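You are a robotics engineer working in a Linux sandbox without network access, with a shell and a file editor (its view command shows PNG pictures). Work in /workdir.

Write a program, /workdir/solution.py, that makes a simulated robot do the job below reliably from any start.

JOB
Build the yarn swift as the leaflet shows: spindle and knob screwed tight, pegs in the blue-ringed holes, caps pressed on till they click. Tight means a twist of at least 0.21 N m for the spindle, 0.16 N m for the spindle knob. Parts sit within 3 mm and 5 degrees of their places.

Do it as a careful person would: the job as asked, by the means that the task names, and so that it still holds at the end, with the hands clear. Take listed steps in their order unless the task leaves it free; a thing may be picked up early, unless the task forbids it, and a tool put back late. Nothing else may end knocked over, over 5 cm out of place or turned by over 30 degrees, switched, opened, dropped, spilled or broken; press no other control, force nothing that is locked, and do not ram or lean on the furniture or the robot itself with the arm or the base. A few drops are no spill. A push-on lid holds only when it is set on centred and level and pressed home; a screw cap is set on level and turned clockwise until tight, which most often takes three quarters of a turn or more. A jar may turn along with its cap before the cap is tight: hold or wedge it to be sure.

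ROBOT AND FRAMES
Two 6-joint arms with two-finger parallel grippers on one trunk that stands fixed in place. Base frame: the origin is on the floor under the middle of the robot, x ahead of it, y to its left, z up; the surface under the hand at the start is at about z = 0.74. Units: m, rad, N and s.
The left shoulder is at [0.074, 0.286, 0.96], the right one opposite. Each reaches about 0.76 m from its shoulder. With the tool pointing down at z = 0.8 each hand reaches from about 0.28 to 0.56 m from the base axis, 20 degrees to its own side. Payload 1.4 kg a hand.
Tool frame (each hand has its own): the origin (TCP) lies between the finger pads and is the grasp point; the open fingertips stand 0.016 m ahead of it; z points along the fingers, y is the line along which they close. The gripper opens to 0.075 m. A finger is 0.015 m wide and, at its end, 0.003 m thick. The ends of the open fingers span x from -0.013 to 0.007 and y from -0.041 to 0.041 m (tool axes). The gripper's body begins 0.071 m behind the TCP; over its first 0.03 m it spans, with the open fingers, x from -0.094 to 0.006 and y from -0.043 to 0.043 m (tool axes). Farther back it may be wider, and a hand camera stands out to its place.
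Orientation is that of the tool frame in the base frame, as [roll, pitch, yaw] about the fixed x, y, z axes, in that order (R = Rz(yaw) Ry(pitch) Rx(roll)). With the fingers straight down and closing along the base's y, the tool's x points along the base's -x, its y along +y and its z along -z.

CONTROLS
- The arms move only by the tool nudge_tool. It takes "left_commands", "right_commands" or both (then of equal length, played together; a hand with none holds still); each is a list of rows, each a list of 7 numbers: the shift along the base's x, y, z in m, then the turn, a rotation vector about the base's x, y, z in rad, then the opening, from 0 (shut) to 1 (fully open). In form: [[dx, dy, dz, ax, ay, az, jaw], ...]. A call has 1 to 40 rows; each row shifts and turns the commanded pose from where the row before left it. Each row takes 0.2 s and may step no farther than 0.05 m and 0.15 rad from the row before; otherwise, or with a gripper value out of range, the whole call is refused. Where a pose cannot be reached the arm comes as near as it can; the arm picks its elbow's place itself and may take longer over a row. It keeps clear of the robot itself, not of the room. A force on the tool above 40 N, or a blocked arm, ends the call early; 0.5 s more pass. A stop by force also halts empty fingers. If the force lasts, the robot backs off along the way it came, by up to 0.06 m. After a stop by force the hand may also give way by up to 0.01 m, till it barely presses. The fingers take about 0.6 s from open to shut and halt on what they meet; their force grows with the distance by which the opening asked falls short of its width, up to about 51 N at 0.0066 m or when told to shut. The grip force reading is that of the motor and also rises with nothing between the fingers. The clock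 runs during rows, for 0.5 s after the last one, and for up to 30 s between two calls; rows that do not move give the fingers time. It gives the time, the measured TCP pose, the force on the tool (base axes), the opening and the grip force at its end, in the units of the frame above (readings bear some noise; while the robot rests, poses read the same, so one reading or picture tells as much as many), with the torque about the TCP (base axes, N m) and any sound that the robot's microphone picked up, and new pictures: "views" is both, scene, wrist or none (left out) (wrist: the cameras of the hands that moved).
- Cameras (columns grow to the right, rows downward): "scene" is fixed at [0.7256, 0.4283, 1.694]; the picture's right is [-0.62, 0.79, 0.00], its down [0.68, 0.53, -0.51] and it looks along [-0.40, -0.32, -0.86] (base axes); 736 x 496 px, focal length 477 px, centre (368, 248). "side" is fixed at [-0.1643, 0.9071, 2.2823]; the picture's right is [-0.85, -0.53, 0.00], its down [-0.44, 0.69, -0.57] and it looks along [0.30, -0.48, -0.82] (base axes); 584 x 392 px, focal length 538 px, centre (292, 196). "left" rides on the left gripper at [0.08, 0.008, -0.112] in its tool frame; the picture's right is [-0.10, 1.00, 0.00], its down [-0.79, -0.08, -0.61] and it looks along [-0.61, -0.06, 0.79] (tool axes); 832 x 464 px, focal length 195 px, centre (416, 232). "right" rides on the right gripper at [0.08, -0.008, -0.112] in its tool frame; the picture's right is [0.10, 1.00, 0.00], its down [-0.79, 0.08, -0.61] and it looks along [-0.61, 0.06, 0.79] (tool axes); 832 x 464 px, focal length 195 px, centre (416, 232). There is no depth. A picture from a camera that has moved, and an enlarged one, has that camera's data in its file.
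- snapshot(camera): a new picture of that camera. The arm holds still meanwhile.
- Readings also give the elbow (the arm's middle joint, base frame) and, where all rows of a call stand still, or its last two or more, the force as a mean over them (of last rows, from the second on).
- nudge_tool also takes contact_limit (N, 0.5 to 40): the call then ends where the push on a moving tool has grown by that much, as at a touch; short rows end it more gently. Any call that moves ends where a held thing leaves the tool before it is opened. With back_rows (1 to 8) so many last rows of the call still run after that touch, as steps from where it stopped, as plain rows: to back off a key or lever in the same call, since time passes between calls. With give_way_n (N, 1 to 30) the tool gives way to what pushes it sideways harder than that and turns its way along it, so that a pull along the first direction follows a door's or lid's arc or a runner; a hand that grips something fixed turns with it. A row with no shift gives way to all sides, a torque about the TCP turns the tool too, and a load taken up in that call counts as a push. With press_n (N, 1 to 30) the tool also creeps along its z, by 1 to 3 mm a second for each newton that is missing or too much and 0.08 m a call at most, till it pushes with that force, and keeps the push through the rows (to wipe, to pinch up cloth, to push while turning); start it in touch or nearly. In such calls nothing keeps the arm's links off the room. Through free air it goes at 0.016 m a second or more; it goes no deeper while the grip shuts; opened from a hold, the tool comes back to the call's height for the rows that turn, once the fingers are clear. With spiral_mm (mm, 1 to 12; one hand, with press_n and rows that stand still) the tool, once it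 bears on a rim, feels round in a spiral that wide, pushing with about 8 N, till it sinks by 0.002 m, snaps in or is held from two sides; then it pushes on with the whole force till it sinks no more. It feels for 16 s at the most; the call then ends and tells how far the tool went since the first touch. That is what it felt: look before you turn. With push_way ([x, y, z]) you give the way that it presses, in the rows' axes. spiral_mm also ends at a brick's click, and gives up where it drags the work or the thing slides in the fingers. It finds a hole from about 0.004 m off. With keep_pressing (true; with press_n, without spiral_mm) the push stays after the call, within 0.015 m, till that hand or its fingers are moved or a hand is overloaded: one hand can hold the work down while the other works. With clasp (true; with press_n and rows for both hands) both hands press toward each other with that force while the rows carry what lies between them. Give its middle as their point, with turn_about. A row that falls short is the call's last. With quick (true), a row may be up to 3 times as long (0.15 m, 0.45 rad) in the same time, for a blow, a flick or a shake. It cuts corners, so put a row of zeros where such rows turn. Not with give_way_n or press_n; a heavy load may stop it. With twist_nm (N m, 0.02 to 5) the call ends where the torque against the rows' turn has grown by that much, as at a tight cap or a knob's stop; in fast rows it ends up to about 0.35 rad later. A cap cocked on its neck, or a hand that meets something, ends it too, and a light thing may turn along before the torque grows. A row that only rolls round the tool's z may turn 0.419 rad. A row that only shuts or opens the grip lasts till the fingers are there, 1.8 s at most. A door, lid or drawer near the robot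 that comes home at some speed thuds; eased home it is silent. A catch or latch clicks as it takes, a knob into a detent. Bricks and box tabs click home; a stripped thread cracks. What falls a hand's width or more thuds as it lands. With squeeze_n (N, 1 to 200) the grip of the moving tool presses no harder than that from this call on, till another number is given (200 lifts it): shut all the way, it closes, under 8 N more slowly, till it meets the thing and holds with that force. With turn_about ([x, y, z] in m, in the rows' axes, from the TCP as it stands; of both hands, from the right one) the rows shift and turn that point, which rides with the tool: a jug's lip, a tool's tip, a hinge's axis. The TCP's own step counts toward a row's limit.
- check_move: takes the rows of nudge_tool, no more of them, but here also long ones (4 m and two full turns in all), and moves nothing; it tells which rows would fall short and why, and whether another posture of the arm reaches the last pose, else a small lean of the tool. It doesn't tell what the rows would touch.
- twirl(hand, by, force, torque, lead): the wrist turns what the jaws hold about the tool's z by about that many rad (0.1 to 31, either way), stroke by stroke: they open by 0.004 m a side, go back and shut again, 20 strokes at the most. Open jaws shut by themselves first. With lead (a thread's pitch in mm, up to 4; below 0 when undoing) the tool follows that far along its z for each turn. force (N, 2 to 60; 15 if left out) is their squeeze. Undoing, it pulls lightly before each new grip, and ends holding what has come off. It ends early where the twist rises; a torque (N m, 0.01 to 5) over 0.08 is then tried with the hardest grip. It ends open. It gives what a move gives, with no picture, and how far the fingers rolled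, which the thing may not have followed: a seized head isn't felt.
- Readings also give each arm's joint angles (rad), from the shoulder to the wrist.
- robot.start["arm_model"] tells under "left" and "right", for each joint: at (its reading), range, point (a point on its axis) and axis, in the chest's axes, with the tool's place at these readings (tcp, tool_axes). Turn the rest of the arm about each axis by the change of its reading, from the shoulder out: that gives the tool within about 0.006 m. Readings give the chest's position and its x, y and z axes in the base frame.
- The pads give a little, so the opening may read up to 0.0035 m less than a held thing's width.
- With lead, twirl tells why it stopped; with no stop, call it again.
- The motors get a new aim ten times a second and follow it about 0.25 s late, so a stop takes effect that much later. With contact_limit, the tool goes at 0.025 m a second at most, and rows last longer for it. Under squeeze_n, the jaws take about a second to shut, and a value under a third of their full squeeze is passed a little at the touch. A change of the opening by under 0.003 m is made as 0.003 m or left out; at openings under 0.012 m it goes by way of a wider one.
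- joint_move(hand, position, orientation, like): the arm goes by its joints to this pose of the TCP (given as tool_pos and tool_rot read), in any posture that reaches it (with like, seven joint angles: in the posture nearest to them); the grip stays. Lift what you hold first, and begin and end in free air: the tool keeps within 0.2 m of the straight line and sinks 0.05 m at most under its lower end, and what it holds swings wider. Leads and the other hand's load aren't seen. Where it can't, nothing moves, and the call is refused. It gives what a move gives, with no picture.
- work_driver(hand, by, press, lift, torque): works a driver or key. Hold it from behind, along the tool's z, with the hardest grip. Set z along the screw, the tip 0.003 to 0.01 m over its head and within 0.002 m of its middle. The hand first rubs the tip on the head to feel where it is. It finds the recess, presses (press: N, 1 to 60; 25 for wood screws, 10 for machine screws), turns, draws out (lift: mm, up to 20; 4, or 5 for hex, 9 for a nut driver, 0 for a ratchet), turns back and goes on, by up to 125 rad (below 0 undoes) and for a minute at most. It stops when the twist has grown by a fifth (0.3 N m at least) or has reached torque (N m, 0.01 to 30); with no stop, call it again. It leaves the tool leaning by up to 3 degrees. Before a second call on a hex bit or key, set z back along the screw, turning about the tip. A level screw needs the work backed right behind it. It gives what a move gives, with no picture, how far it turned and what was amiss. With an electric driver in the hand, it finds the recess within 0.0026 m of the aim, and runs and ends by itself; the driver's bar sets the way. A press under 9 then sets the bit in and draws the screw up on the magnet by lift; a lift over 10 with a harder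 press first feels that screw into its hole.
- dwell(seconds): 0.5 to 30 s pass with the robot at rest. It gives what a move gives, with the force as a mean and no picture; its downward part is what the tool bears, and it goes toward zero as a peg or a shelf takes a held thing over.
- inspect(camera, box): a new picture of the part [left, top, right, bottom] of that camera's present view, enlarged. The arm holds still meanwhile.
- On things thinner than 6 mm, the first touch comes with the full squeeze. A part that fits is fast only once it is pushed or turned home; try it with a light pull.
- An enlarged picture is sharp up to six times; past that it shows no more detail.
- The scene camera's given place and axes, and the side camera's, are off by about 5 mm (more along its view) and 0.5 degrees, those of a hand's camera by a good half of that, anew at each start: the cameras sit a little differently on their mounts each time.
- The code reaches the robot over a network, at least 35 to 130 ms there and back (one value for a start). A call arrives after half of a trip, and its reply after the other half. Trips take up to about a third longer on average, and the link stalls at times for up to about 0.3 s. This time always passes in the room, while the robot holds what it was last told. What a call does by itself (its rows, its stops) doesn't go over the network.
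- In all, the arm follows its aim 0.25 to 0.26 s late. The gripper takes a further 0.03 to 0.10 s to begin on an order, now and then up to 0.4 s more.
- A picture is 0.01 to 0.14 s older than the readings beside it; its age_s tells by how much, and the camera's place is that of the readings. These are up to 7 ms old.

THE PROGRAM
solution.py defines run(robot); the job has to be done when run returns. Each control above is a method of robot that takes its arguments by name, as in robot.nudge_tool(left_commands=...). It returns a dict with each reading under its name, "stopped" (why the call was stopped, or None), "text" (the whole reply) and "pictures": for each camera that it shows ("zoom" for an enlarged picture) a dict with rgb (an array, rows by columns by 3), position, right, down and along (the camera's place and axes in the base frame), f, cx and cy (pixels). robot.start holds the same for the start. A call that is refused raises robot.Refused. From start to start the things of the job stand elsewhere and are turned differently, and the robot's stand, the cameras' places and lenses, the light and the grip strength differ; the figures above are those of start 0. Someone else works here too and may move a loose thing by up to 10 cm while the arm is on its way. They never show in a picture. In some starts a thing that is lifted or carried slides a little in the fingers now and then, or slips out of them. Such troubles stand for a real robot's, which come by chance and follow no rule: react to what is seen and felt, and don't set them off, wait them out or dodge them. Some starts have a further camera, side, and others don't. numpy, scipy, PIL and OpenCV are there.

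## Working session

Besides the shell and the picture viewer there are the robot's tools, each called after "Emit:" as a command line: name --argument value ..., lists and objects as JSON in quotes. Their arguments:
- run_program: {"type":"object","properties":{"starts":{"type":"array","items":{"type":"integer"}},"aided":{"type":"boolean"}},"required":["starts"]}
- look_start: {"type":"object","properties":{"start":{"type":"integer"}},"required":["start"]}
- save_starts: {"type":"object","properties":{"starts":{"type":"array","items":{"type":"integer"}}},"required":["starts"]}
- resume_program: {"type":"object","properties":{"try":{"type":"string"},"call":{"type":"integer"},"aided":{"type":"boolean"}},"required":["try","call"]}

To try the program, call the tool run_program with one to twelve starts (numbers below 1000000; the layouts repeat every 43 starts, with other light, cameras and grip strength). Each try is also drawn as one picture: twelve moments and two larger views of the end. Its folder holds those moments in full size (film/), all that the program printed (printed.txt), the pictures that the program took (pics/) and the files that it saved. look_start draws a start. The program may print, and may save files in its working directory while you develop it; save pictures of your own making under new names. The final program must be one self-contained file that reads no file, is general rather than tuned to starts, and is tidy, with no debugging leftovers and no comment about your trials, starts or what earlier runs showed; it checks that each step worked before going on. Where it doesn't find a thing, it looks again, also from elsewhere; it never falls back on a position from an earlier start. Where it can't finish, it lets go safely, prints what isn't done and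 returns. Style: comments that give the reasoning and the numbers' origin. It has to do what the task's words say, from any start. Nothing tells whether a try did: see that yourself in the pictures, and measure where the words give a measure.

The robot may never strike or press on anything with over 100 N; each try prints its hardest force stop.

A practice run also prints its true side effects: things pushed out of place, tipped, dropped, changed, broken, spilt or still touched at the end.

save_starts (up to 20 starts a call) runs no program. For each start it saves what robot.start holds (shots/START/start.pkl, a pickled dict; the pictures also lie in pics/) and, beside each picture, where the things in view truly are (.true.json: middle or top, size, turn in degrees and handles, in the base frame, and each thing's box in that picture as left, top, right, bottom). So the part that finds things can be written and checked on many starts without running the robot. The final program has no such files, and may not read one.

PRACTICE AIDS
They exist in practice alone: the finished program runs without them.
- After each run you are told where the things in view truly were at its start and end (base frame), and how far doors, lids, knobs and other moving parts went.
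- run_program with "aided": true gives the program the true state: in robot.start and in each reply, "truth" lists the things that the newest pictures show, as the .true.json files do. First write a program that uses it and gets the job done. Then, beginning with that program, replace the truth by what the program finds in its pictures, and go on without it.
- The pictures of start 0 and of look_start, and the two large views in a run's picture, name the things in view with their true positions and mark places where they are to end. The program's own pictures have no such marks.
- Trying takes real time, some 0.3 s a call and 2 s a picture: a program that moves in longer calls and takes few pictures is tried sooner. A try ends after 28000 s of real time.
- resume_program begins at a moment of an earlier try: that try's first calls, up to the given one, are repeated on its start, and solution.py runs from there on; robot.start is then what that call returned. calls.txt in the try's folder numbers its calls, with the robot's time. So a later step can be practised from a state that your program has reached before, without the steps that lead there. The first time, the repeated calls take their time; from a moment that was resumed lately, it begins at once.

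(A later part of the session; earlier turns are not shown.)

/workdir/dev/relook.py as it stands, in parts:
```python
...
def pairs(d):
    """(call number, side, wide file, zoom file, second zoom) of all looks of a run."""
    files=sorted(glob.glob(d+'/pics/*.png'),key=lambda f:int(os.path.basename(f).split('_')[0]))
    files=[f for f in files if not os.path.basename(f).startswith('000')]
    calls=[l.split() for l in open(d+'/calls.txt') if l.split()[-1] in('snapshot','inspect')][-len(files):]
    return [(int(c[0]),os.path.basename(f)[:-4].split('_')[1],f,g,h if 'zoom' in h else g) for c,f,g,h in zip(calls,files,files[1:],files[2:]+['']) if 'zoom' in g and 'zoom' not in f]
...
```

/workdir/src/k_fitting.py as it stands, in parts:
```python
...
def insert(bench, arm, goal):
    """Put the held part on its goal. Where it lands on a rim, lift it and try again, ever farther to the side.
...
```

```bash
cd /workdir; rm -rf /tmp/src_035; cp -r src /tmp/src_035; mkdir -p keep; cp -r src keep/src_035; for s in 2 4 5 9 10 11 14 19; do echo "--- $s"; grep -a -o "== step[0-9_]* call [0-9]* t [0-9]*" runs/035_start$s/printed.txt | awk '{printf "%s:%s ", $2, $4}' | sed 's/step//g'; echo; grep -a -c "LOST" runs/035_start$s/printed.txt; grep -a -o "LOST.*\|Starting the step.*\|TIGHT.*\|! .*" runs/035_start$s/printed.txt | cut -c1-160 | grep -v "heard: snap"; done
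```

```text
--- 2
0_0:21 0_1:24 0_2:28 1_0:28 2_0:67 3_0:249 4_0:291 5_0:330 6_0:372 7_0:571 8_0:607 9_0:644 10_0:680 11_0:717 12_0:767 13_0:803 14_0:840 15_0:896 
1
LOST pale foot
TIGHT h -0.5 to go 0.2
TIGHT h -0.4 to go -0.8
--- 4
0_0:21 1_0:43 2_0:81 3_0:244 4_0:282 5_0:319 6_0:356 7_0:541 8_0:578 9_0:632 10_0:668 11_0:703 11_1:706 11_2:710 12_0:755 12_0:813 13_1:845 14_0:880 15_0:921 
1
TIGHT h -0.3 to go 0.2
TIGHT h -0.1 to go -0.8
LOST cap
--- 5
0_0:21 1_0:42 2_0:79 2_1:96 2_2:103 3_0:283 4_0:321 5_0:360 6_0:399 7_0:580 8_0:617 9_0:654 10_0:690 11_0:723 12_0:760 13_0:810 14_0:847 15_0:883 
0
TIGHT h -0.4 to go 0.2
TIGHT h 0.1 to go -0.8
--- 9
0_0:21 1_0:42 2_0:78 3_0:275 4_0:314 5_0:366 6_0:401 7_0:576 8_0:641 9_0:677 10_0:712 11_0:749 12_0:787 12_1:802 12_2:809 13_0:842 14_0:879 15_0:924 15_1:928 14_1:962 14_2:1030 14_3:1076 14_4:1114 14_5:1160 14_6:1173 
4
TIGHT h -0.1 to go 0.2
TIGHT h 0.1 to go -0.8
! nudge_tool 806 None heard: thud
LOST peg
LOST peg
LOST peg
! nudge_tool 1173 stopped in row 2 (left hand): the held thing left the tool; the commanded pose is now the measured one stopped in row 2 (left hand): the held 
LOST peg
--- 10
0_0:21 0_1:24 0_2:28 1_0:28 2_0:66 3_0:235 4_0:274 5_0:310 6_0:355 7_0:533 8_0:568 9_0:608 10_0:643 11_0:679 12_0:718 13_0:753 14_0:799 14_1:836 15_0:863 15_1:880 15_2:897 
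1
LOST pale foot
TIGHT h -0.3 to go 0.2
TIGHT h -0.4 to go -0.8
--- 11
0_0:21 1_0:42 2_0:96 3_0:283 4_0:320 5_0:363 6_0:400 7_0:577 8_0:614 9_0:651 10_0:724 11_0:757 12_0:798 13_0:835 14_0:895 15_0:933 
0
TIGHT h -0.3 to go 0.2
TIGHT h -0.1 to go -0.8
--- 14
0_0:21 1_0:42 2_0:109 3_0:289 4_0:328 5_0:366 6_0:403 7_0:590 8_0:641 9_0:679 10_0:715 11_0:755 12_0:792 13_0:829 14_0:1034 15_0:1068 
0
TIGHT h -0.1 to go 0.2
TIGHT h -0.2 to go -0.8
--- 19
0_0:21 1_0:42 2_0:137 3_0:322 4_0:360 5_0:400 6_0:444 7_0:628 8_0:664 9_0:705 10_0:751 11_0:786 12_0:834 13_0:871 14_0:906 15_0:943 
0
TIGHT h -0.7 to go 0.2
TIGHT h -0.3 to go -0.8
```

View /workdir/runs/035_start2/film.png

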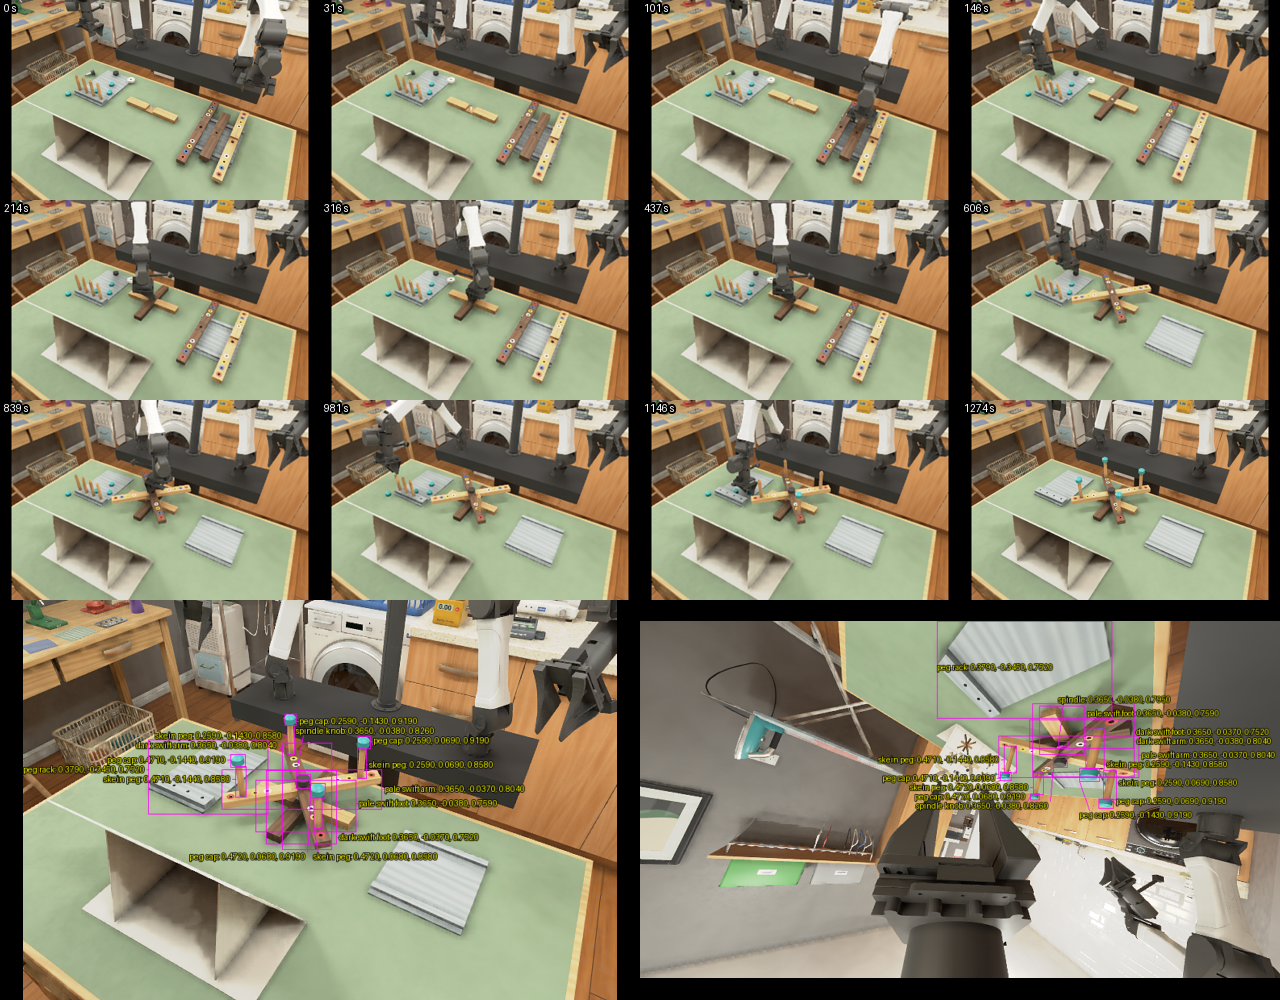

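View /workdir/runs/035_start9/film.png

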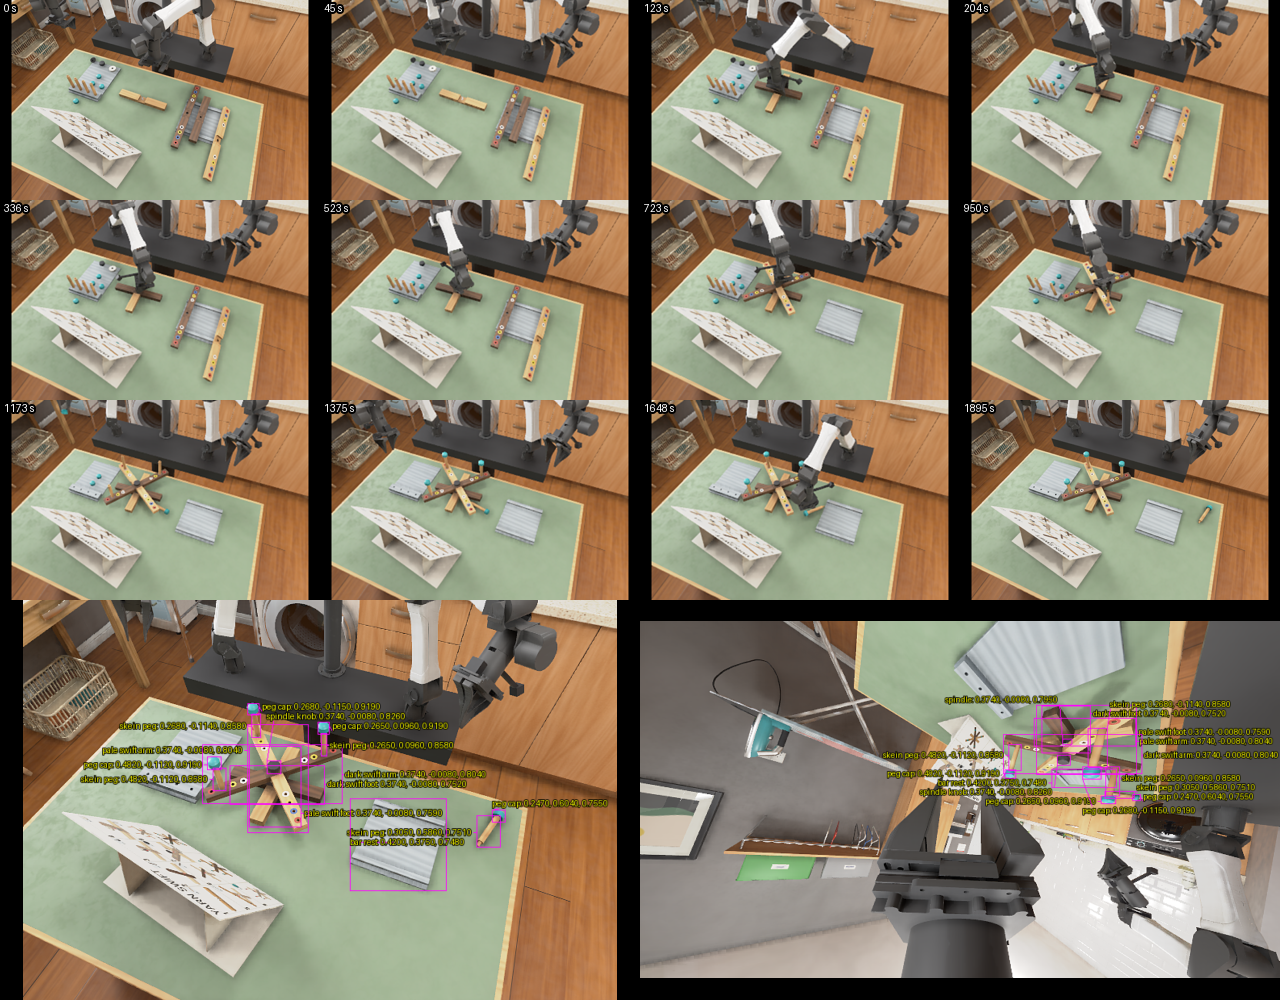

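```bash
cd /workdir; awk '/== step11_0/,0' runs/035_start9/printed.txt | cut -c1-420 | head -90
```

```text
== step11_0 call 749 t 1085 cpu 204
plan cap 6.5 stops 0 [('r', 14, 45, 2.6), ('r', 14, 45, 0.9)]
examine cap 0.95 (2.1 0.4 -0.7 | -0.1 0.0 2.5) tilt 0
[101] examine cap 0.79 (2.4 0.5 -0.4 | 0.0 -0.0 0.1) tilt 0
[102] at grip (-0.4 -1.1 0.1 | -0.0 0.2 -0.1) width 28.8
[103] cap 0.94/147 in hand (0.0 0.3 1.5 | 1.7 0.1 -0.0) plan cap 0.9 stops 0 [('r', 0, 47, 0.9)]
== hover762 call 762 t 1103 cpu 207
cap 0.96/153 <s 0.83 (-4.3 -5.3 1.8)> [104] in hand (0.1 1.1 -6.6 | 0.5 0.1 0.0) miss (-3.8 -2.1 12.5 | -0.4 0.8 0.0)
cap 0.94/155 <s 0.91 (-2.0 -2.9 1.1)> [105] in hand (-0.4 0.1 0.0 | -0.9 -0.1 -0.2) miss (-0.3 0.5 -0.1 | 0.6 -0.7 -0.0)
9:(-1.9 -1.9 2.7) 6:(-0.4 -1.4 4.2) 3:(-0.6 -1.5 1.8) 2:(-2.4 -3.1 -2.7) cap 0.90/165 <s 0.80 (-2.1 -2.3 1.1)> [106] in hand (0.0 -0.2 0.5 | 0.8 0.0 -0.1) LEFT [-2.22 -0.62 -0.54]
press 17 (0.8 0.6 -1.4 | -0.1 -0.3 -0.1)    ! nudge_tool 781 None heard: snap
 <s 0.64 [107] SEATED? cap; peg (0.1 -0.1 -1.7 | -1.3 0.2 0.0) cross 1.7
== step12_0 call 787 t 1127 cpu 213
plan cap 6.2 stops 0 [('r', 16, 30, 2.7), ('r', 16, 30, 0.5)]
examine cap 0.96 (0.2 0.7 0.8 | 0.1 0.1 0.1) tilt 0
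[108] examine cap 0.95 (0.1 -0.1 -0.3 | -0.0 0.0 2.5) tilt 0
[109] at grip (0.2 -0.1 0.8 | 0.0 0.1 0.1) width 28.8
[110] cap 0.77/185 in hand (-0.1 -0.4 1.3 | -0.4 0.0 0.1) plan cap 0.5 stops 0 [('r', 0, 30, 0.5)]
== hover799 call 799 t 1144 cpu 217
[111] cap 0.81/170 pale foot 0.55/41 pale arm 0.04/169 dark arm 0.08/238 peg 0.05/27 peg 0.13/142 [112] cap 0.83/170 peg 0.44/167 <s 0.44 [113] in hand (-0.1 -0.4 2.8 | 0.6 0.1 0.1) miss (-23.9 -60.1 10.2 | -0.7 1.5 0.0)
== step12_1 call 802 t 1144 cpu 227
[114] cap 0.72/167 in hand (0.1 -0.2 1.9 | -0.7 0.1 0.2) plan cap 0.6 stops 0 [('r', 0, 31, 0.6)]
   ! nudge_tool 806 None heard: thud
== hover806 call 806 t 1158 cpu 227
[115] cap 0.59/169 pale arm 0.04/151 dark arm 0.06/161 peg 0.00/26 peg 0.07/128 [116] cap 0.62/168 peg 0.12/33 <s 0.75 (-5.4 -4.0 3.5)> [117] in hand (0.2 0.8 -5.5 | 1.7 0.1 0.1) miss (22.5 53.5 12.8 | -4.3 3.5 0.0)
== step12_2 call 809 t 1158 cpu 232
[118] peg 0.15/84 [119] peg 0.16/84 <s 0.83 [120] [121] cap 0.96/134 in hand (0.2 -0.5 0.6 | 1.6 0.1 0.1) plan cap 0.5 stops 0 [('r', 0, 33, 0.5)]
== hover817 call 817 t 1179 cpu 237
[122] cap 0.84/174 peg 0.15/31 [123] cap 0.84/174 peg 0.15/31 <s 0.80 (-1.5 -0.6 1.5)> [124] in hand (0.2 0.5 -1.7 | -0.7 -0.0 0.1) miss (-4.7 4.6 8.5 | -0.2 -0.0 -0.0)
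[125] cap 0.81/177 peg 0.20/33 [126] cap 0.84/177 peg 0.20/33 <s 0.72 (-1.2 -0.5 1.0)> [127] in hand (0.2 -0.2 0.6 | -0.7 0.0 0.3) miss (-0.0 -1.3 -0.9 | 0.7 -0.8 0.0)
9:(-0.6 -0.6 8.5) 6:(-0.7 -0.7 6.1) 3:(-1.5 -1.2 3.4) 2:(-4.2 -2.7 -3.3) [128] cap 0.90/176 pale arm 0.68/154 peg 0.14/32 [129] cap 0.89/176 pale arm 0.68/154 peg 0.14/32 <s 0.60 (-1.6 -0.4 1.1)> [130] in hand (0.5 0.4 -0.5 | -0.5 0.0 0.2) LEFT [0.94 0.82 0.06]
press 17 (1.0 0.4 -0.6 | 0.1 -0.1 0.0)    ! nudge_tool 836 None heard: snap
[131] pale arm 0.63/155 dark arm 0.66/232 peg 0.10/28 [132] pale arm 0.62/154 dark arm 0.66/233 peg 0.10/28 <s 0.45 [133] SEATED? cap; peg (-0.5 0.2 0.9 | 0.3 -1.3 -0.0) cross 0.6
== step13_0 call 842 t 1202 cpu 246
plan cap 5.6 stops 0 [('r', 17, 15, 2.2), ('r', 17, 16, 0.4)]
examine cap 0.94 (0.9 0.9 0.4 | 0.0 0.0 -0.1) tilt 0
[134] examine cap 0.94 (-0.1 -0.2 -0.3 | -0.0 0.0 -0.1) tilt 0
[135] at grip (-1.1 -0.1 -0.2 | -0.0 0.1 -0.0) width 28.6
[136] cap 0.97/160 in hand (0.2 -0.1 -0.2 | 0.5 0.1 0.0) plan cap 0.4 stops 0 [('r', 0, 16, 0.4)]
== hover855 call 855 t 1221 cpu 249
[137] cap 0.89/161 peg 0.07/28 [138] cap 0.87/162 peg 0.09/28 <s 0.69 (-0.6 -1.1 1.2)> [139] in hand (0.1 0.1 -0.4 | 0.0 -0.1 -0.1) miss (3.1 1.5 12.9 | 0.1 0.9 0.0)
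[140] cap 0.90/163 peg 0.11/31 [141] cap 0.90/163 peg 0.10/30 peg 0.62/13 <s 0.81 (-0.6 -1.4 1.4)> [142] in hand (0.1 0.1 -0.4 | -0.2 -0.1 -0.1) miss (0.5 0.1 2.4 | 0.2 -0.2 -0.0)
9:(0.4 -0.2 7.9) 6:(0.1 -0.1 5.5) 3:(0.2 -0.6 2.5) 2:(-0.4 -1.8 -0.8) [143] cap 0.89/159 peg 0.07/30 [144] cap 0.88/159 peg 0.07/30 <s 0.83 (-1.2 -2.0 2.1)> [145] in hand (0.1 0.0 -0.2 | 0.8 -0.0 -0.0) LEFT [ 1.53 -0.12 -0.77]
press 17 (-0.3 -1.2 -2.8 | -0.3 0.2 -0.1)    ! nudge_tool 873 None heard: snap
[146] peg 0.09/27 [147] peg 0.09/27 <s 0.86 [148] SEATED? cap; peg (0.2 -0.1 0.0 | -0.7 0.1 -0.0) cross -0.9
== step14_0 call 879 t 1242 cpu 259
plan cap 5.2 stops 0 [('r', 17, 15, 1.9), ('r', 17, 15, 0.3)]
examine cap 0.93 (0.7 0.9 -0.3 | 0.1 -0.0 -0.0) tilt 0
[149] examine cap 0.94 (-0.3 -0.1 0.3 | -0.0 -0.0 -0.0) tilt 0
[150] at grip (-0.7 0.4 0.0 | -0.1 0.1 0.1) width 28.6
[151] cap 0.83/160 in hand (0.2 -0.9 0.1 | 0.8 0.1 0.1) plan cap 0.3 stops 0 [('r', 0, 16, 0.3)]
== hover891 call 891 t 1259 cpu 262
[152] cap 0.78/160 peg 0.17/12 [153] cap 0.74/168 peg 0.17/12 <s 0.88 (-0.8 -0.5 0.8)> [154] in hand (0.0 -0.3 -0.3 | 1.0 0.3 0.3) miss (-0.9 -3.0 11.2 | -0.3 0.3 0.0)
[155] cap 0.71/180 peg 0.15/12 [156] cap 0.72/180 peg 0.15/12 <s 0.88 (-0.7 -0.5 0.7)> [157] in hand (-0.1 -0.1 -0.2 | -0.3 -0.0 -0.0) miss (-0.0 -2.2 0.7 | -0.2 -0.6 0.0)
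[158] cap 0.65/180 peg 0.25/12 [159] cap 0.69/178 peg 0.25/12 <s 0.88 (-0.8 -0.5 0.7)> [160] in hand (0.0 -0.1 -0.7 | 2.3 0.2 0.1) miss (-1.5 -0.9 -1.4 | -1.8 2.2 0.0)
[161] cap 0.79/163 peg 0.20/15 [162] cap 0.80/164 peg 0.20/15 <s 0.88 (-0.5 -0.4 0.3)> [163] in hand (0.3 -0.2 -0.0 | 1.6 0.1 0.1) miss (-0.2 1.6 1.6 | -0.7 1.2 0.0)
9:(-0.5 -0.8 7.7) 6:(-0.6 -0.5 4.5) 3:(-0.5 0.3 3.3) 2:(-1.1 -1.8 0.6) [164] cap 0.72/165 peg 0.29/14 [165] cap 0.74/163 peg 0.29/14 <s 0.85 (-0.8 -0.6 0.7)> [166] in hand (-0.0 0.2 -0.3 | -0.4 0.1 0.2) LEFT [ 2.49 -0.31  0.41]
press 17 (-3.1 -2.6 0.2 | -0.8 0.8 0.0)    ! nudge_tool 918 None heard: snap
[167] peg 0.16/26 [168] peg 0.16/26 <s 0.83 [169] SEATED? cap; peg (-0.3 0.4 -0.0 | 0.8 0.1 0.0) cross 1.5
== step15_0 call 924 t 1291 cpu 280
[170] peg 0.09/58 [171] peg 0.08/57 <s 0.81 [172] LOST peg
== step15_1 call 928 t 1297 cpu 284
seek peg
[173] peg 0.12/57 [174] peg 0.12/57 <s 0.82 [175] peg 0.75
peg 0.72
peg 0.72
== step14_1 call 962 t 1390 cpu 321
plan peg 5.5 stops 0 [('l', 12, 26, 1.2), ('l', 12, 60, 1.3)]
examine peg 0.57 (1.1 -0.3 -1.1 | 0.3 -0.1 0.8) tilt 86
[176] examine peg 0.65 (-0.1 -0.3 -0.1 | -0.2 0.0 -0.5) tilt 86
[177] at grip (0.8 -0.3 0.4 | -0.1 -0.2 -0.1) width 26.4
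plan peg 6.2 stops 0 [('l', 23, 26, 1.6), ('l', 23, 60, 1.6)]
examine peg 0.51 (0.2 2.5 0.3 | 2.0 -0.6 -0.7) tilt 84
[178] examine peg 0.48 (0.0 -1.4 -0.3 | -1.3 0.2 0.0) tilt 85
[179] at grip (-0.5 0.4 -1.1 | -0.2 0.1 -0.1) width 14.4
[180] peg 0.91/52 in hand (0.1 0.1 2.1 | -1.3 -0.1 0.1) plan peg 1.7 stops 0 [('l', 0, 61, 1.7)]
== hover986 call 986 t 1437 cpu 325
[181] peg 0.99/44 peg 0.54/24 peg 0.99/44 peg 0.57/23 <s 0.92 (0.6 0.9 0.1)> [182] in hand (-0.4 -1.2 1.0 | 0.5 -0.5 0.1) miss (-0.6 2.2 9.8 | 0.3 -0.1 -0.0)
[183] peg 0.99/38 peg 0.43/21 [184] peg 0.99/38 peg 0.43/21 <s 0.92 (0.3 0.5 0.0)> [185] in hand (-0.4 -0.0 0.0 | -0.0 -0.5 0.1) miss (-0.7 0.3 -1.3 | 0.2 -0.2 -0.0)
15:(0.2 -0.2 13.1) 12:(0.2 -0.1 12.8) 9:(0.1 0.0 9.6) 1:(1.7 -1.3 4.4) 0:(1.5 -0.9 3.7) [186] peg 0.99/36 peg 0.50/14 [187] peg 0.99/36 peg 0.50/14 <s 0.87 (-0.1 0.1 0.2)> [188] in hand (-0.2 0.7 -0.4 | -0.4 -0.4 0.1) LEFT [ 1.71  0.34 13.8 ]
[189] peg 0.99/36 peg 0.50/24 [190] peg 0.99/37 peg 0.50/20 <s 0.69 (-0.3 -0.5 -0.0)> [191] in hand (0.0 1.3 -0.3 | -0.9 -0.3 0.0) miss (0.5 -3.3 1.3 | -1.3 0.5 0.0)
peg 0.99/40 peg 0.57/14 <s 0.90 (0.2 0.4 0.0)> [192] in hand (-0.4 -1.0 0.4 | 0.5 -0.5 0.0) miss (1.0 0.9 -0.9 | 0.5 0.3 -0.0)
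15:(1.4 -0.5 16.9) 12:(0.1 0.3 9.9) 9:(-0.5 1.1 6.9) 1:(-0.9 0.5 -2.6) 0:(-0.2 -0.2 -2.6) peg 0.99/40 <s 0.91 (-0.7 -1.0 0.1)> [193] in hand (-0.3 -0.0 -0.1 | -0.0 -0.4 0.0) LEFT [ 0.19 -0.87 -0.07]
[194] peg 0.13/18 [195] peg 0.17/22 <s 0.71 [196] [197] pale arm 0.54/87 dark arm 0.48/160 peg 0.55/45 peg 0.01/1 [198] peg 0.00/0 <s 0.71 [199] LOST peg
== step14_2 call 1030 t 1472 cpu 344
seek peg
peg 0.57
peg 0.56
peg 0.50
peg 0.64
```

```bash
cd /workdir; cat /tmp/v.py; python3 /tmp/v.py runs/035_start9 0.6 106,107,109,110,113; grep -n "" runs/035_start9/calls.txt | sed -n '778,812p' | cut -c1-200
```

```text
import sys,glob,numpy as np
from PIL import Image
ims=[np.array(Image.open(glob.glob(f'{sys.argv[1]}/s{int(n):03d}_*.jpg')[0])) for n in sys.argv[3].split(',')]
W=max(i.shape[1] for i in ims)
im=np.vstack([np.pad(i,((0,0),(0,W-i.shape[1]),(0,0))) for i in ims]); k=float(sys.argv[2]); Image.fromarray(im).resize((int(im.shape[1]*k),int(im.shape[0]*k)),Image.LANCZOS).save('/tmp/m.png')
778:778 1113.7 s inspect
779:779 1114.1 s inspect
780:780 1117.8 s nudge_tool
781:781 1120.7 s nudge_tool
782:782 1124.1 s nudge_tool
783:783 1125.3 s nudge_tool
784:784 1126.7 s nudge_tool
785:785 1126.7 s snapshot
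786:786 1126.8 s inspect
787:787 1127.1 s inspect
788:788 1134.2 s nudge_tool
789:789 1134.3 s snapshot
790:790 1134.6 s inspect
791:791 1135.6 s nudge_tool
792:792 1135.7 s snapshot
793:793 1136.0 s inspect
794:794 1137.5 s nudge_tool
795:795 1138.7 s nudge_tool
796:796 1140.0 s nudge_tool
797:797 1140.1 s snapshot
798:798 1140.2 s inspect
799:799 1144.0 s nudge_tool
800:800 1144.0 s snapshot
801:801 1144.1 s inspect
802:802 1153.9 s inspect
803:803 1155.7 s nudge_tool
804:804 1155.7 s snapshot
805:805 1155.8 s inspect
806:806 1157.8 s nudge_tool
807:807 1157.9 s snapshot
808:808 1158.0 s inspect
809:809 1161.5 s inspect
810:810 1168.5 s nudge_tool
811:811 1168.5 s snapshot
812:812 1168.6 s inspect
```

View /tmp/m.png

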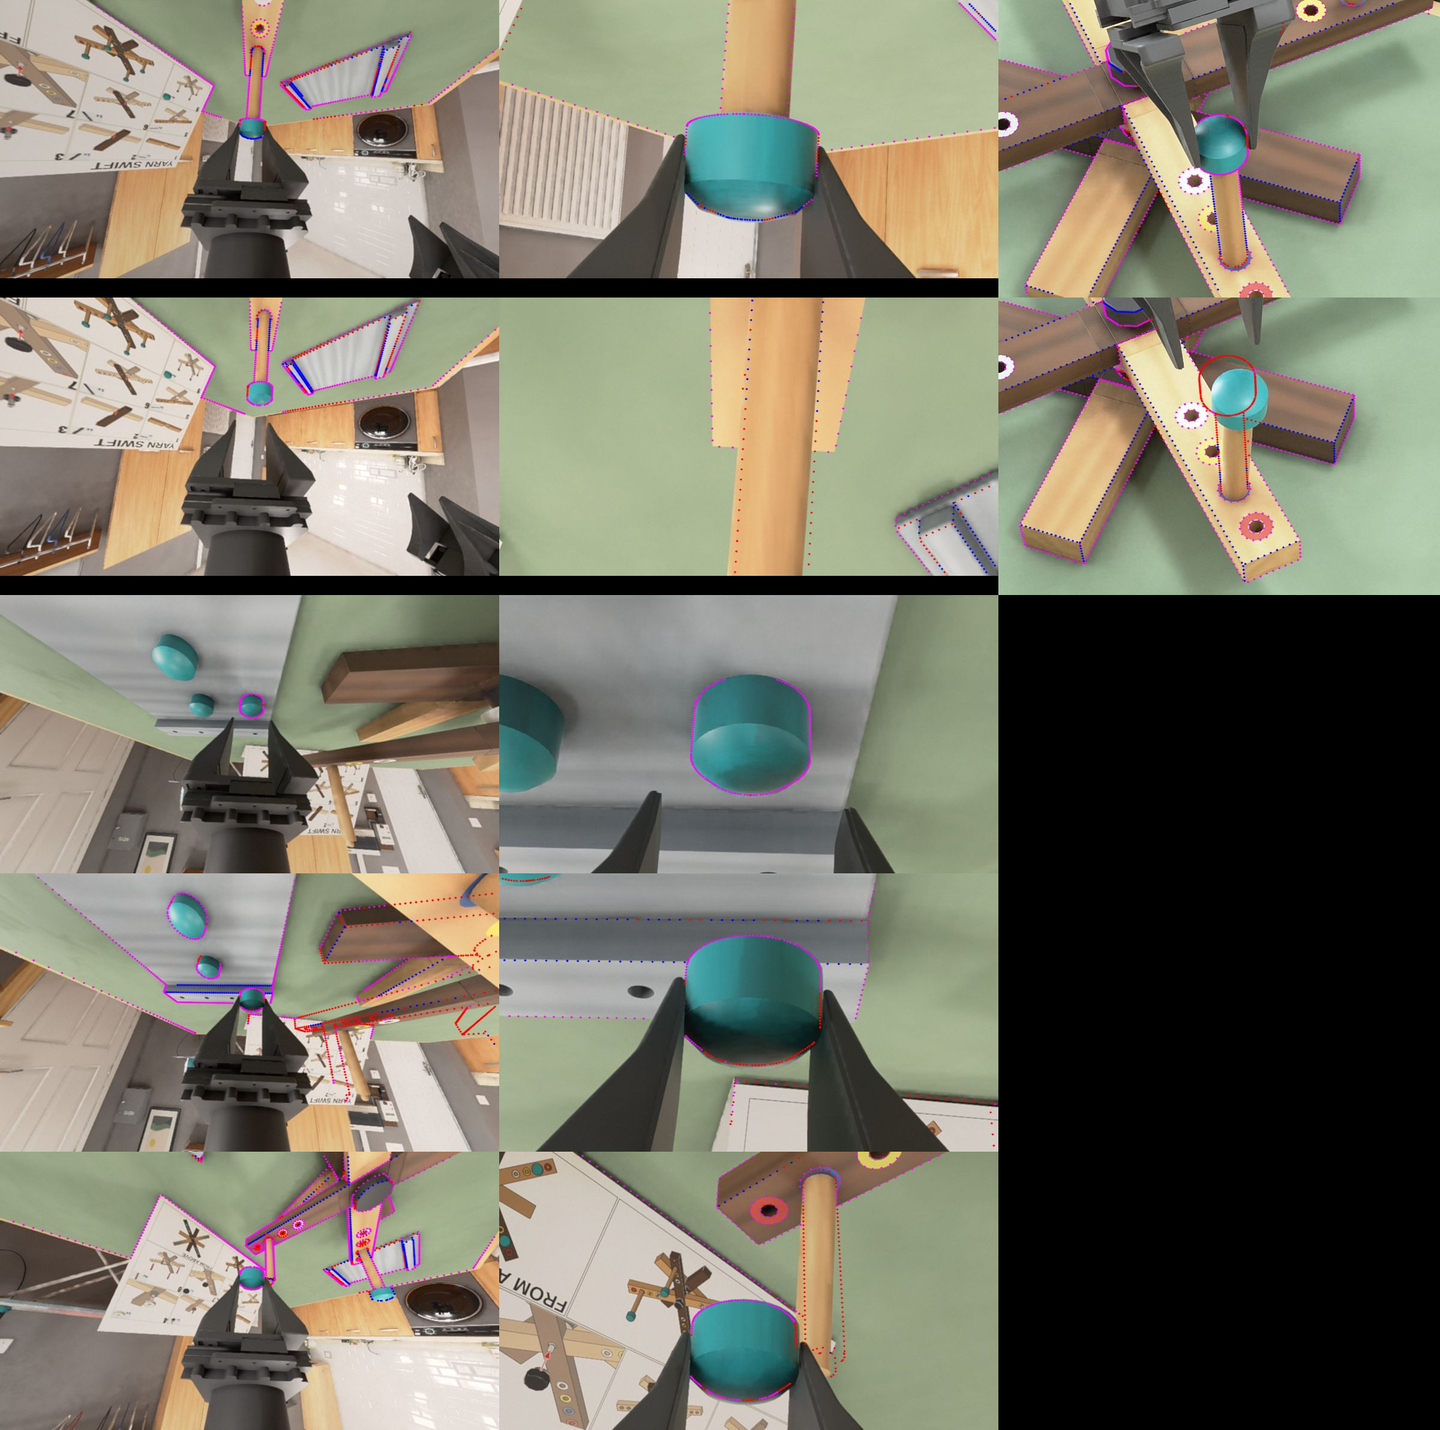

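```bash
cd /workdir; python3 - <<'EOF'
import glob,numpy as np
from PIL import Image
d='runs/035_start9'
ims=[np.array(Image.open(glob.glob(f'{d}/s{n:03d}_*.jpg')[0]))[:464,:832] for n in (108,109,110,111,114,115)]
Image.fromarray(np.vstack([np.hstack(ims[i:i+2]) for i in (0,2,4)])).save('/tmp/m.png')
EOF
ls runs/035_start9/film; python3 /tmp/v.py runs/035_start9 0.6 113,117,120; cp /tmp/m.png /tmp/m2.png; python3 - <<'EOF'
import glob,numpy as np
from PIL import Image
d='/workdir/runs/035_start9'
ims=[np.array(Image.open(glob.glob(f'{d}/s{n:03d}_*.jpg')[0]))[:464,:832] for n in (108,109,110,111,114,115)]
Image.fromarray(np.vstack([np.hstack(ims[i:i+2]) for i in (0,2,4)])).save('/tmp/m.png')
EOF
```

```text
00_0s.png
01_45s.png
02_123s.png
03_204s.png
04_336s.png
05_523s.png
06_723s.png
07_950s.png
08_1173s.png
09_1375s.png
10_1648s.png
11_1895s.png
```

View /tmp/m.png

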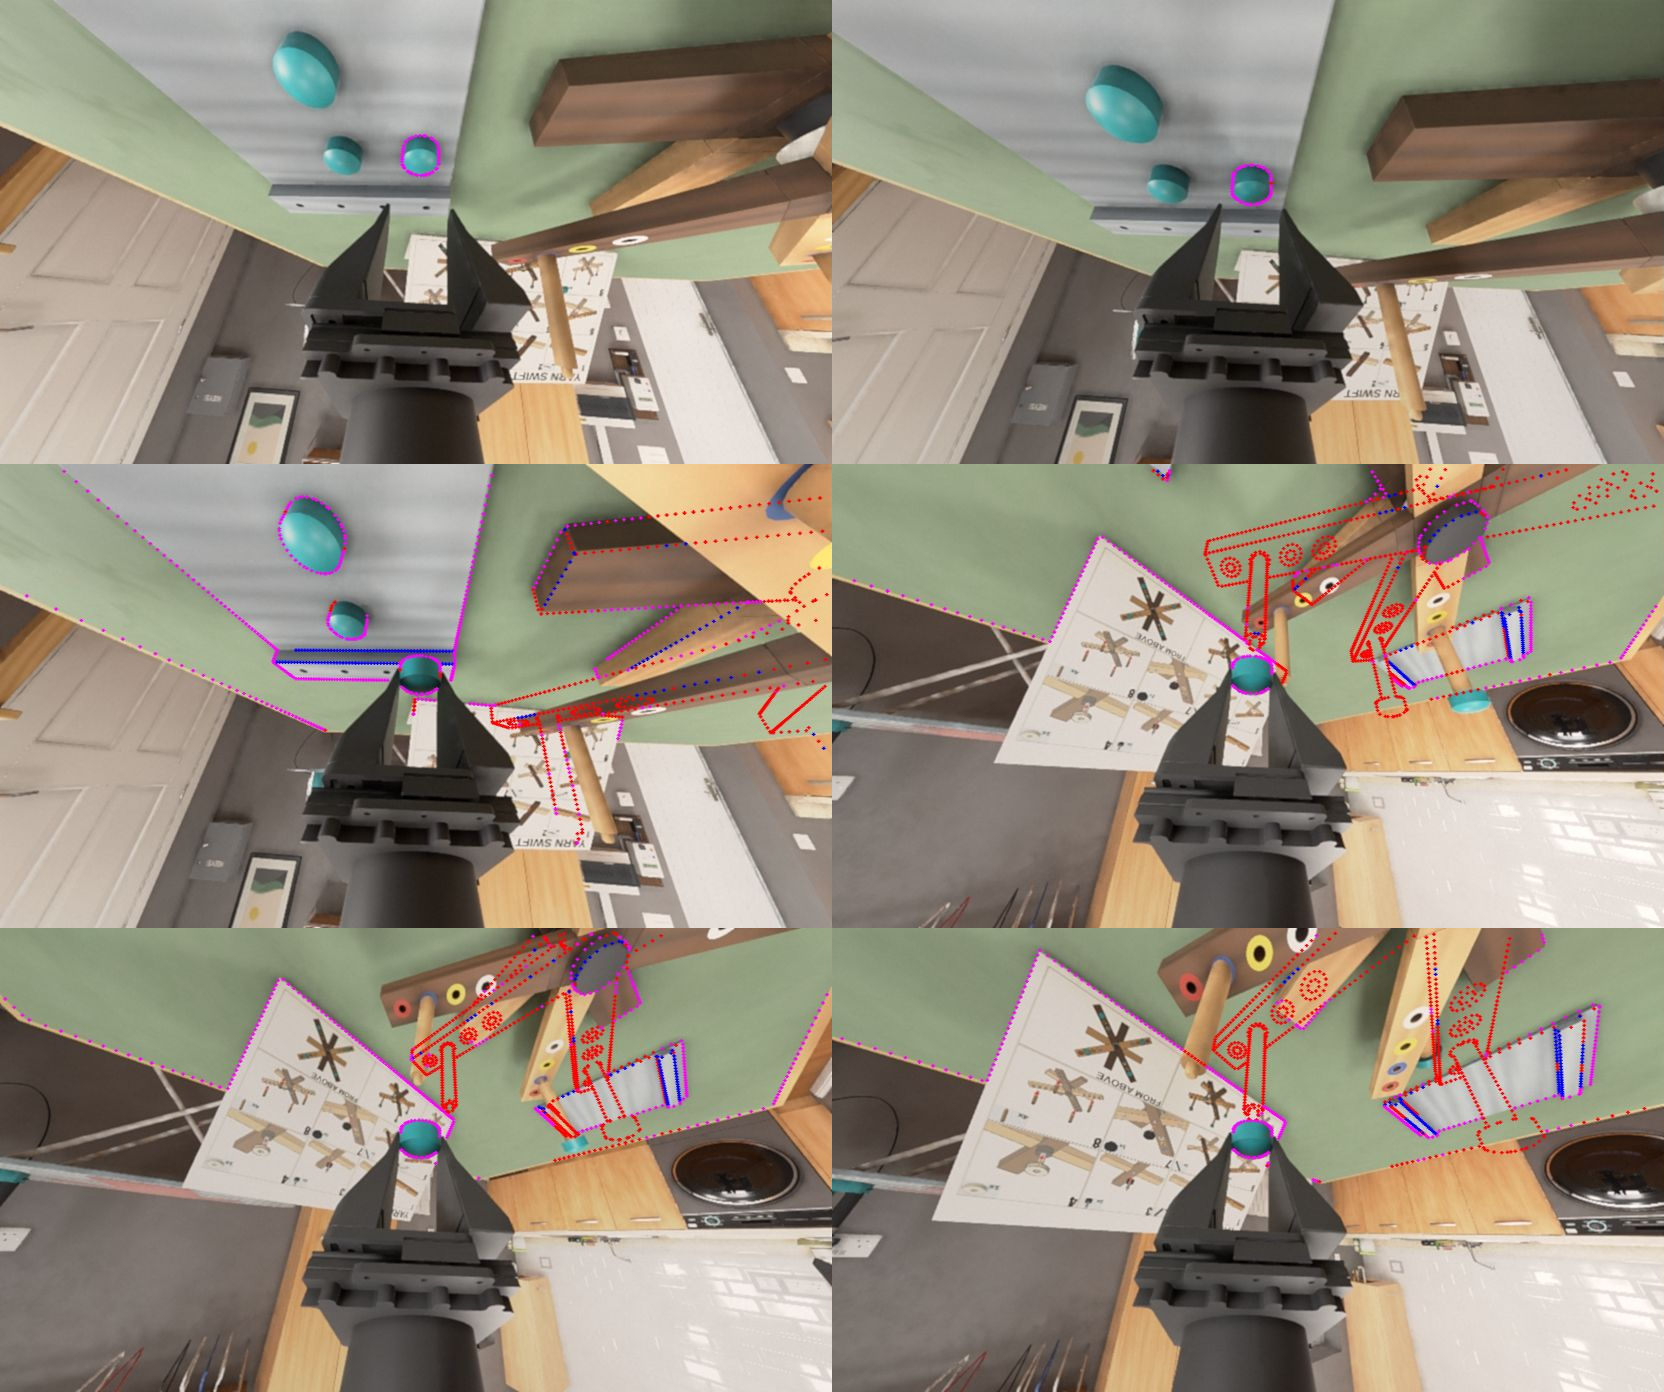

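View /tmp/m2.png

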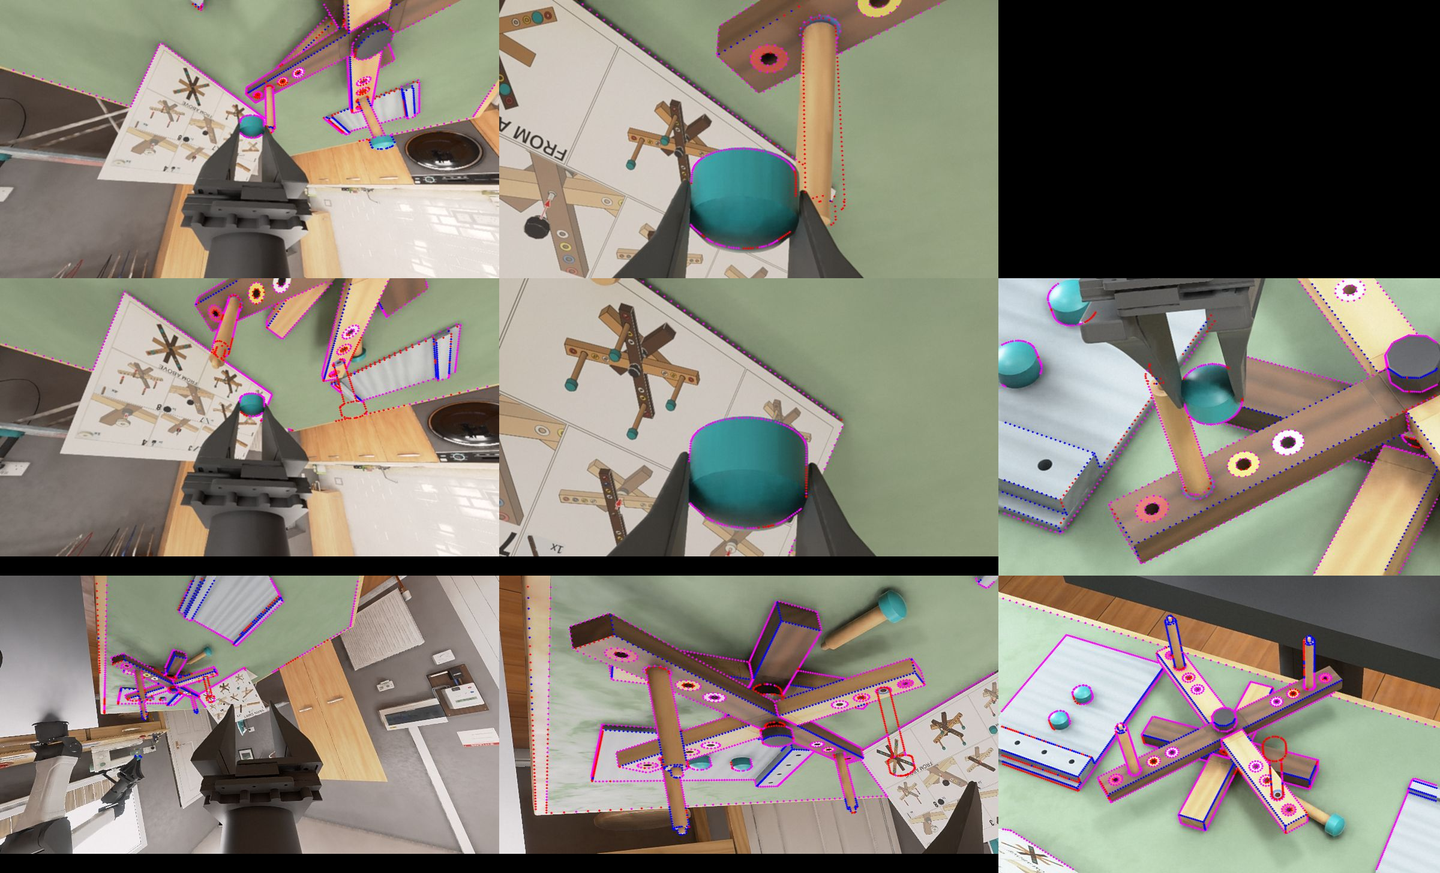

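```bash
cd /workdir; cat dev/relook.py | head -40; ls runs/035_start9/pics | grep png | awk -F_ '{print $1, $2}' | sed -n '1,2000p' | tail -400 | head -5; python3 - <<'EOF'
import glob
d='/workdir/runs/035_start9'
calls=[l.split() for l in open(d+'/calls.txt')]
pc=[c for c in calls if c[-1] in('snapshot','inspect')]
fs=sorted(f for f in glob.glob(d+'/pics/*.png') if '/000_' not in f)
print(len(pc),len(fs))
for c,f in zip(pc,fs):
    if 776<=int(c[0])<=813: print(c,f.split('/')[-1])
EOF
```

```text
exec(open('/workdir/dev/lib.py').read())
def pairs(d):
    """(call number, side, wide file, zoom file, second zoom) of all looks of a run."""
    files=sorted(glob.glob(d+'/pics/*.png'),key=lambda f:int(os.path.basename(f).split('_')[0]))
    files=[f for f in files if not os.path.basename(f).startswith('000')]
    calls=[l.split() for l in open(d+'/calls.txt') if l.split()[-1] in('snapshot','inspect')][-len(files):]
    return [(int(c[0]),os.path.basename(f)[:-4].split('_')[1],f,g,h if 'zoom' in h else g) for c,f,g,h in zip(calls,files,files[1:],files[2:]+['']) if 'zoom' in g and 'zoom' not in f]
class Stub:
    def __init__(s): s.n=0
    def snapshot(s,camera): s.side=camera; return {'pictures':{camera:s.wide}}
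    def inspect(s,camera,box): return {'pictures':{'zoom':s.zoom if camera==s.side else s.second}}
def goto(b,pair,width=None):
    _,side,f,g,h=pair; a=getattr(b,side); b.robot=Stub(); b.robot.wide,b.robot.zoom,b.robot.second=loadpic(f),loadpic(g),loadpic(h)
    T=camera_pose(b.robot.wide)@inv(a.mount)
    a.take_in({side+'_tool_pos':T[:3,3],side+'_tool_rot':Rotation.from_matrix(T[:3,:3]).as_euler('xyz'),side+'_grip_width':a.width if width is None else width,'text':''})
    return a
def state(d,name,offset=0):
    b=load_state(None,f'{d}/{name}.pkl'); return b,[p for p in pairs(d) if p[0]>b.ncalls-offset]
1090 left.png
1091 right.png
1092 scene.png
1094 left.png
1096 left.png
485 485
['777', '1113.6', 's', 'snapshot'] 502_zoom.png
['778', '1113.7', 's', 'inspect'] 503_zoom.png
['779', '1114.1', 's', 'inspect'] 523_right.png
['785', '1126.7', 's', 'snapshot'] 524_zoom.png
['786', '1126.8', 's', 'inspect'] 525_zoom.png
['787', '1127.1', 's', 'inspect'] 546_right.png
['789', '1134.3', 's', 'snapshot'] 547_zoom.png
['790', '1134.6', 's', 'inspect'] 548_zoom.png
['792', '1135.7', 's', 'snapshot'] 576_right.png
['793', '1136.0', 's', 'inspect'] 577_zoom.png
['797', '1140.1', 's', 'snapshot'] 578_zoom.png
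['798', '1140.2', 's', 'inspect'] 622_right.png
['800', '1144.0', 's', 'snapshot'] 623_zoom.png
['801', '1144.1', 's', 'inspect'] 624_zoom.png
['802', '1153.9', 's', 'inspect'] 627_right.png
['804', '1155.7', 's', 'snapshot'] 628_zoom.png
['805', '1155.8', 's', 'inspect'] 630_right.png
['807', '1157.9', 's', 'snapshot'] 631_zoom.png
['808', '1158.0', 's', 'inspect'] 635_right.png
['809', '1161.5', 's', 'inspect'] 636_zoom.png
['811', '1168.5', 's', 'snapshot'] 639_right.png
['812', '1168.6', 's', 'inspect'] 640_zoom.png
['813', '1170.5', 's', 'inspect'] 641_zoom.png
```

```bash
cd /workdir; python3 - <<'EOF'
import sys; sys.path.insert(0,'dev')
exec(open('dev/relook.py').read())
d='runs/035_start9'
ps=[p for p in pairs(d) if 776<=p[0]<=813]
for p in ps: print(p)
get=lambda f:np.array(Image.open(f).convert('RGB').resize((736,496)))
sel=[p[4] for p in ps if p[4]!=p[3]]
ims=[get(f) for f in sel][:6]
while len(ims)<6: ims.append(ims[0]*0)
Image.fromarray(np.vstack([np.hstack(ims[i:i+2]) for i in (0,2,4)])).save('/tmp/m.png')
EOF
```

```text
(777, 'right', 'runs/035_start9/pics/829_right.png', 'runs/035_start9/pics/830_zoom.png', 'runs/035_start9/pics/831_zoom.png')
(785, 'right', 'runs/035_start9/pics/838_right.png', 'runs/035_start9/pics/839_zoom.png', 'runs/035_start9/pics/840_zoom.png')
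(789, 'right', 'runs/035_start9/pics/842_right.png', 'runs/035_start9/pics/843_zoom.png', 'runs/035_start9/pics/843_zoom.png')
(792, 'right', 'runs/035_start9/pics/845_right.png', 'runs/035_start9/pics/846_zoom.png', 'runs/035_start9/pics/846_zoom.png')
(797, 'right', 'runs/035_start9/pics/850_right.png', 'runs/035_start9/pics/851_zoom.png', 'runs/035_start9/pics/851_zoom.png')
(800, 'right', 'runs/035_start9/pics/853_right.png', 'runs/035_start9/pics/854_zoom.png', 'runs/035_start9/pics/855_zoom.png')
(804, 'right', 'runs/035_start9/pics/857_right.png', 'runs/035_start9/pics/858_zoom.png', 'runs/035_start9/pics/858_zoom.png')
(807, 'right', 'runs/035_start9/pics/860_right.png', 'runs/035_start9/pics/861_zoom.png', 'runs/035_start9/pics/862_zoom.png')
(811, 'left', 'runs/035_start9/pics/864_left.png', 'runs/035_start9/pics/865_zoom.png', 'runs/035_start9/pics/866_zoom.png')
```

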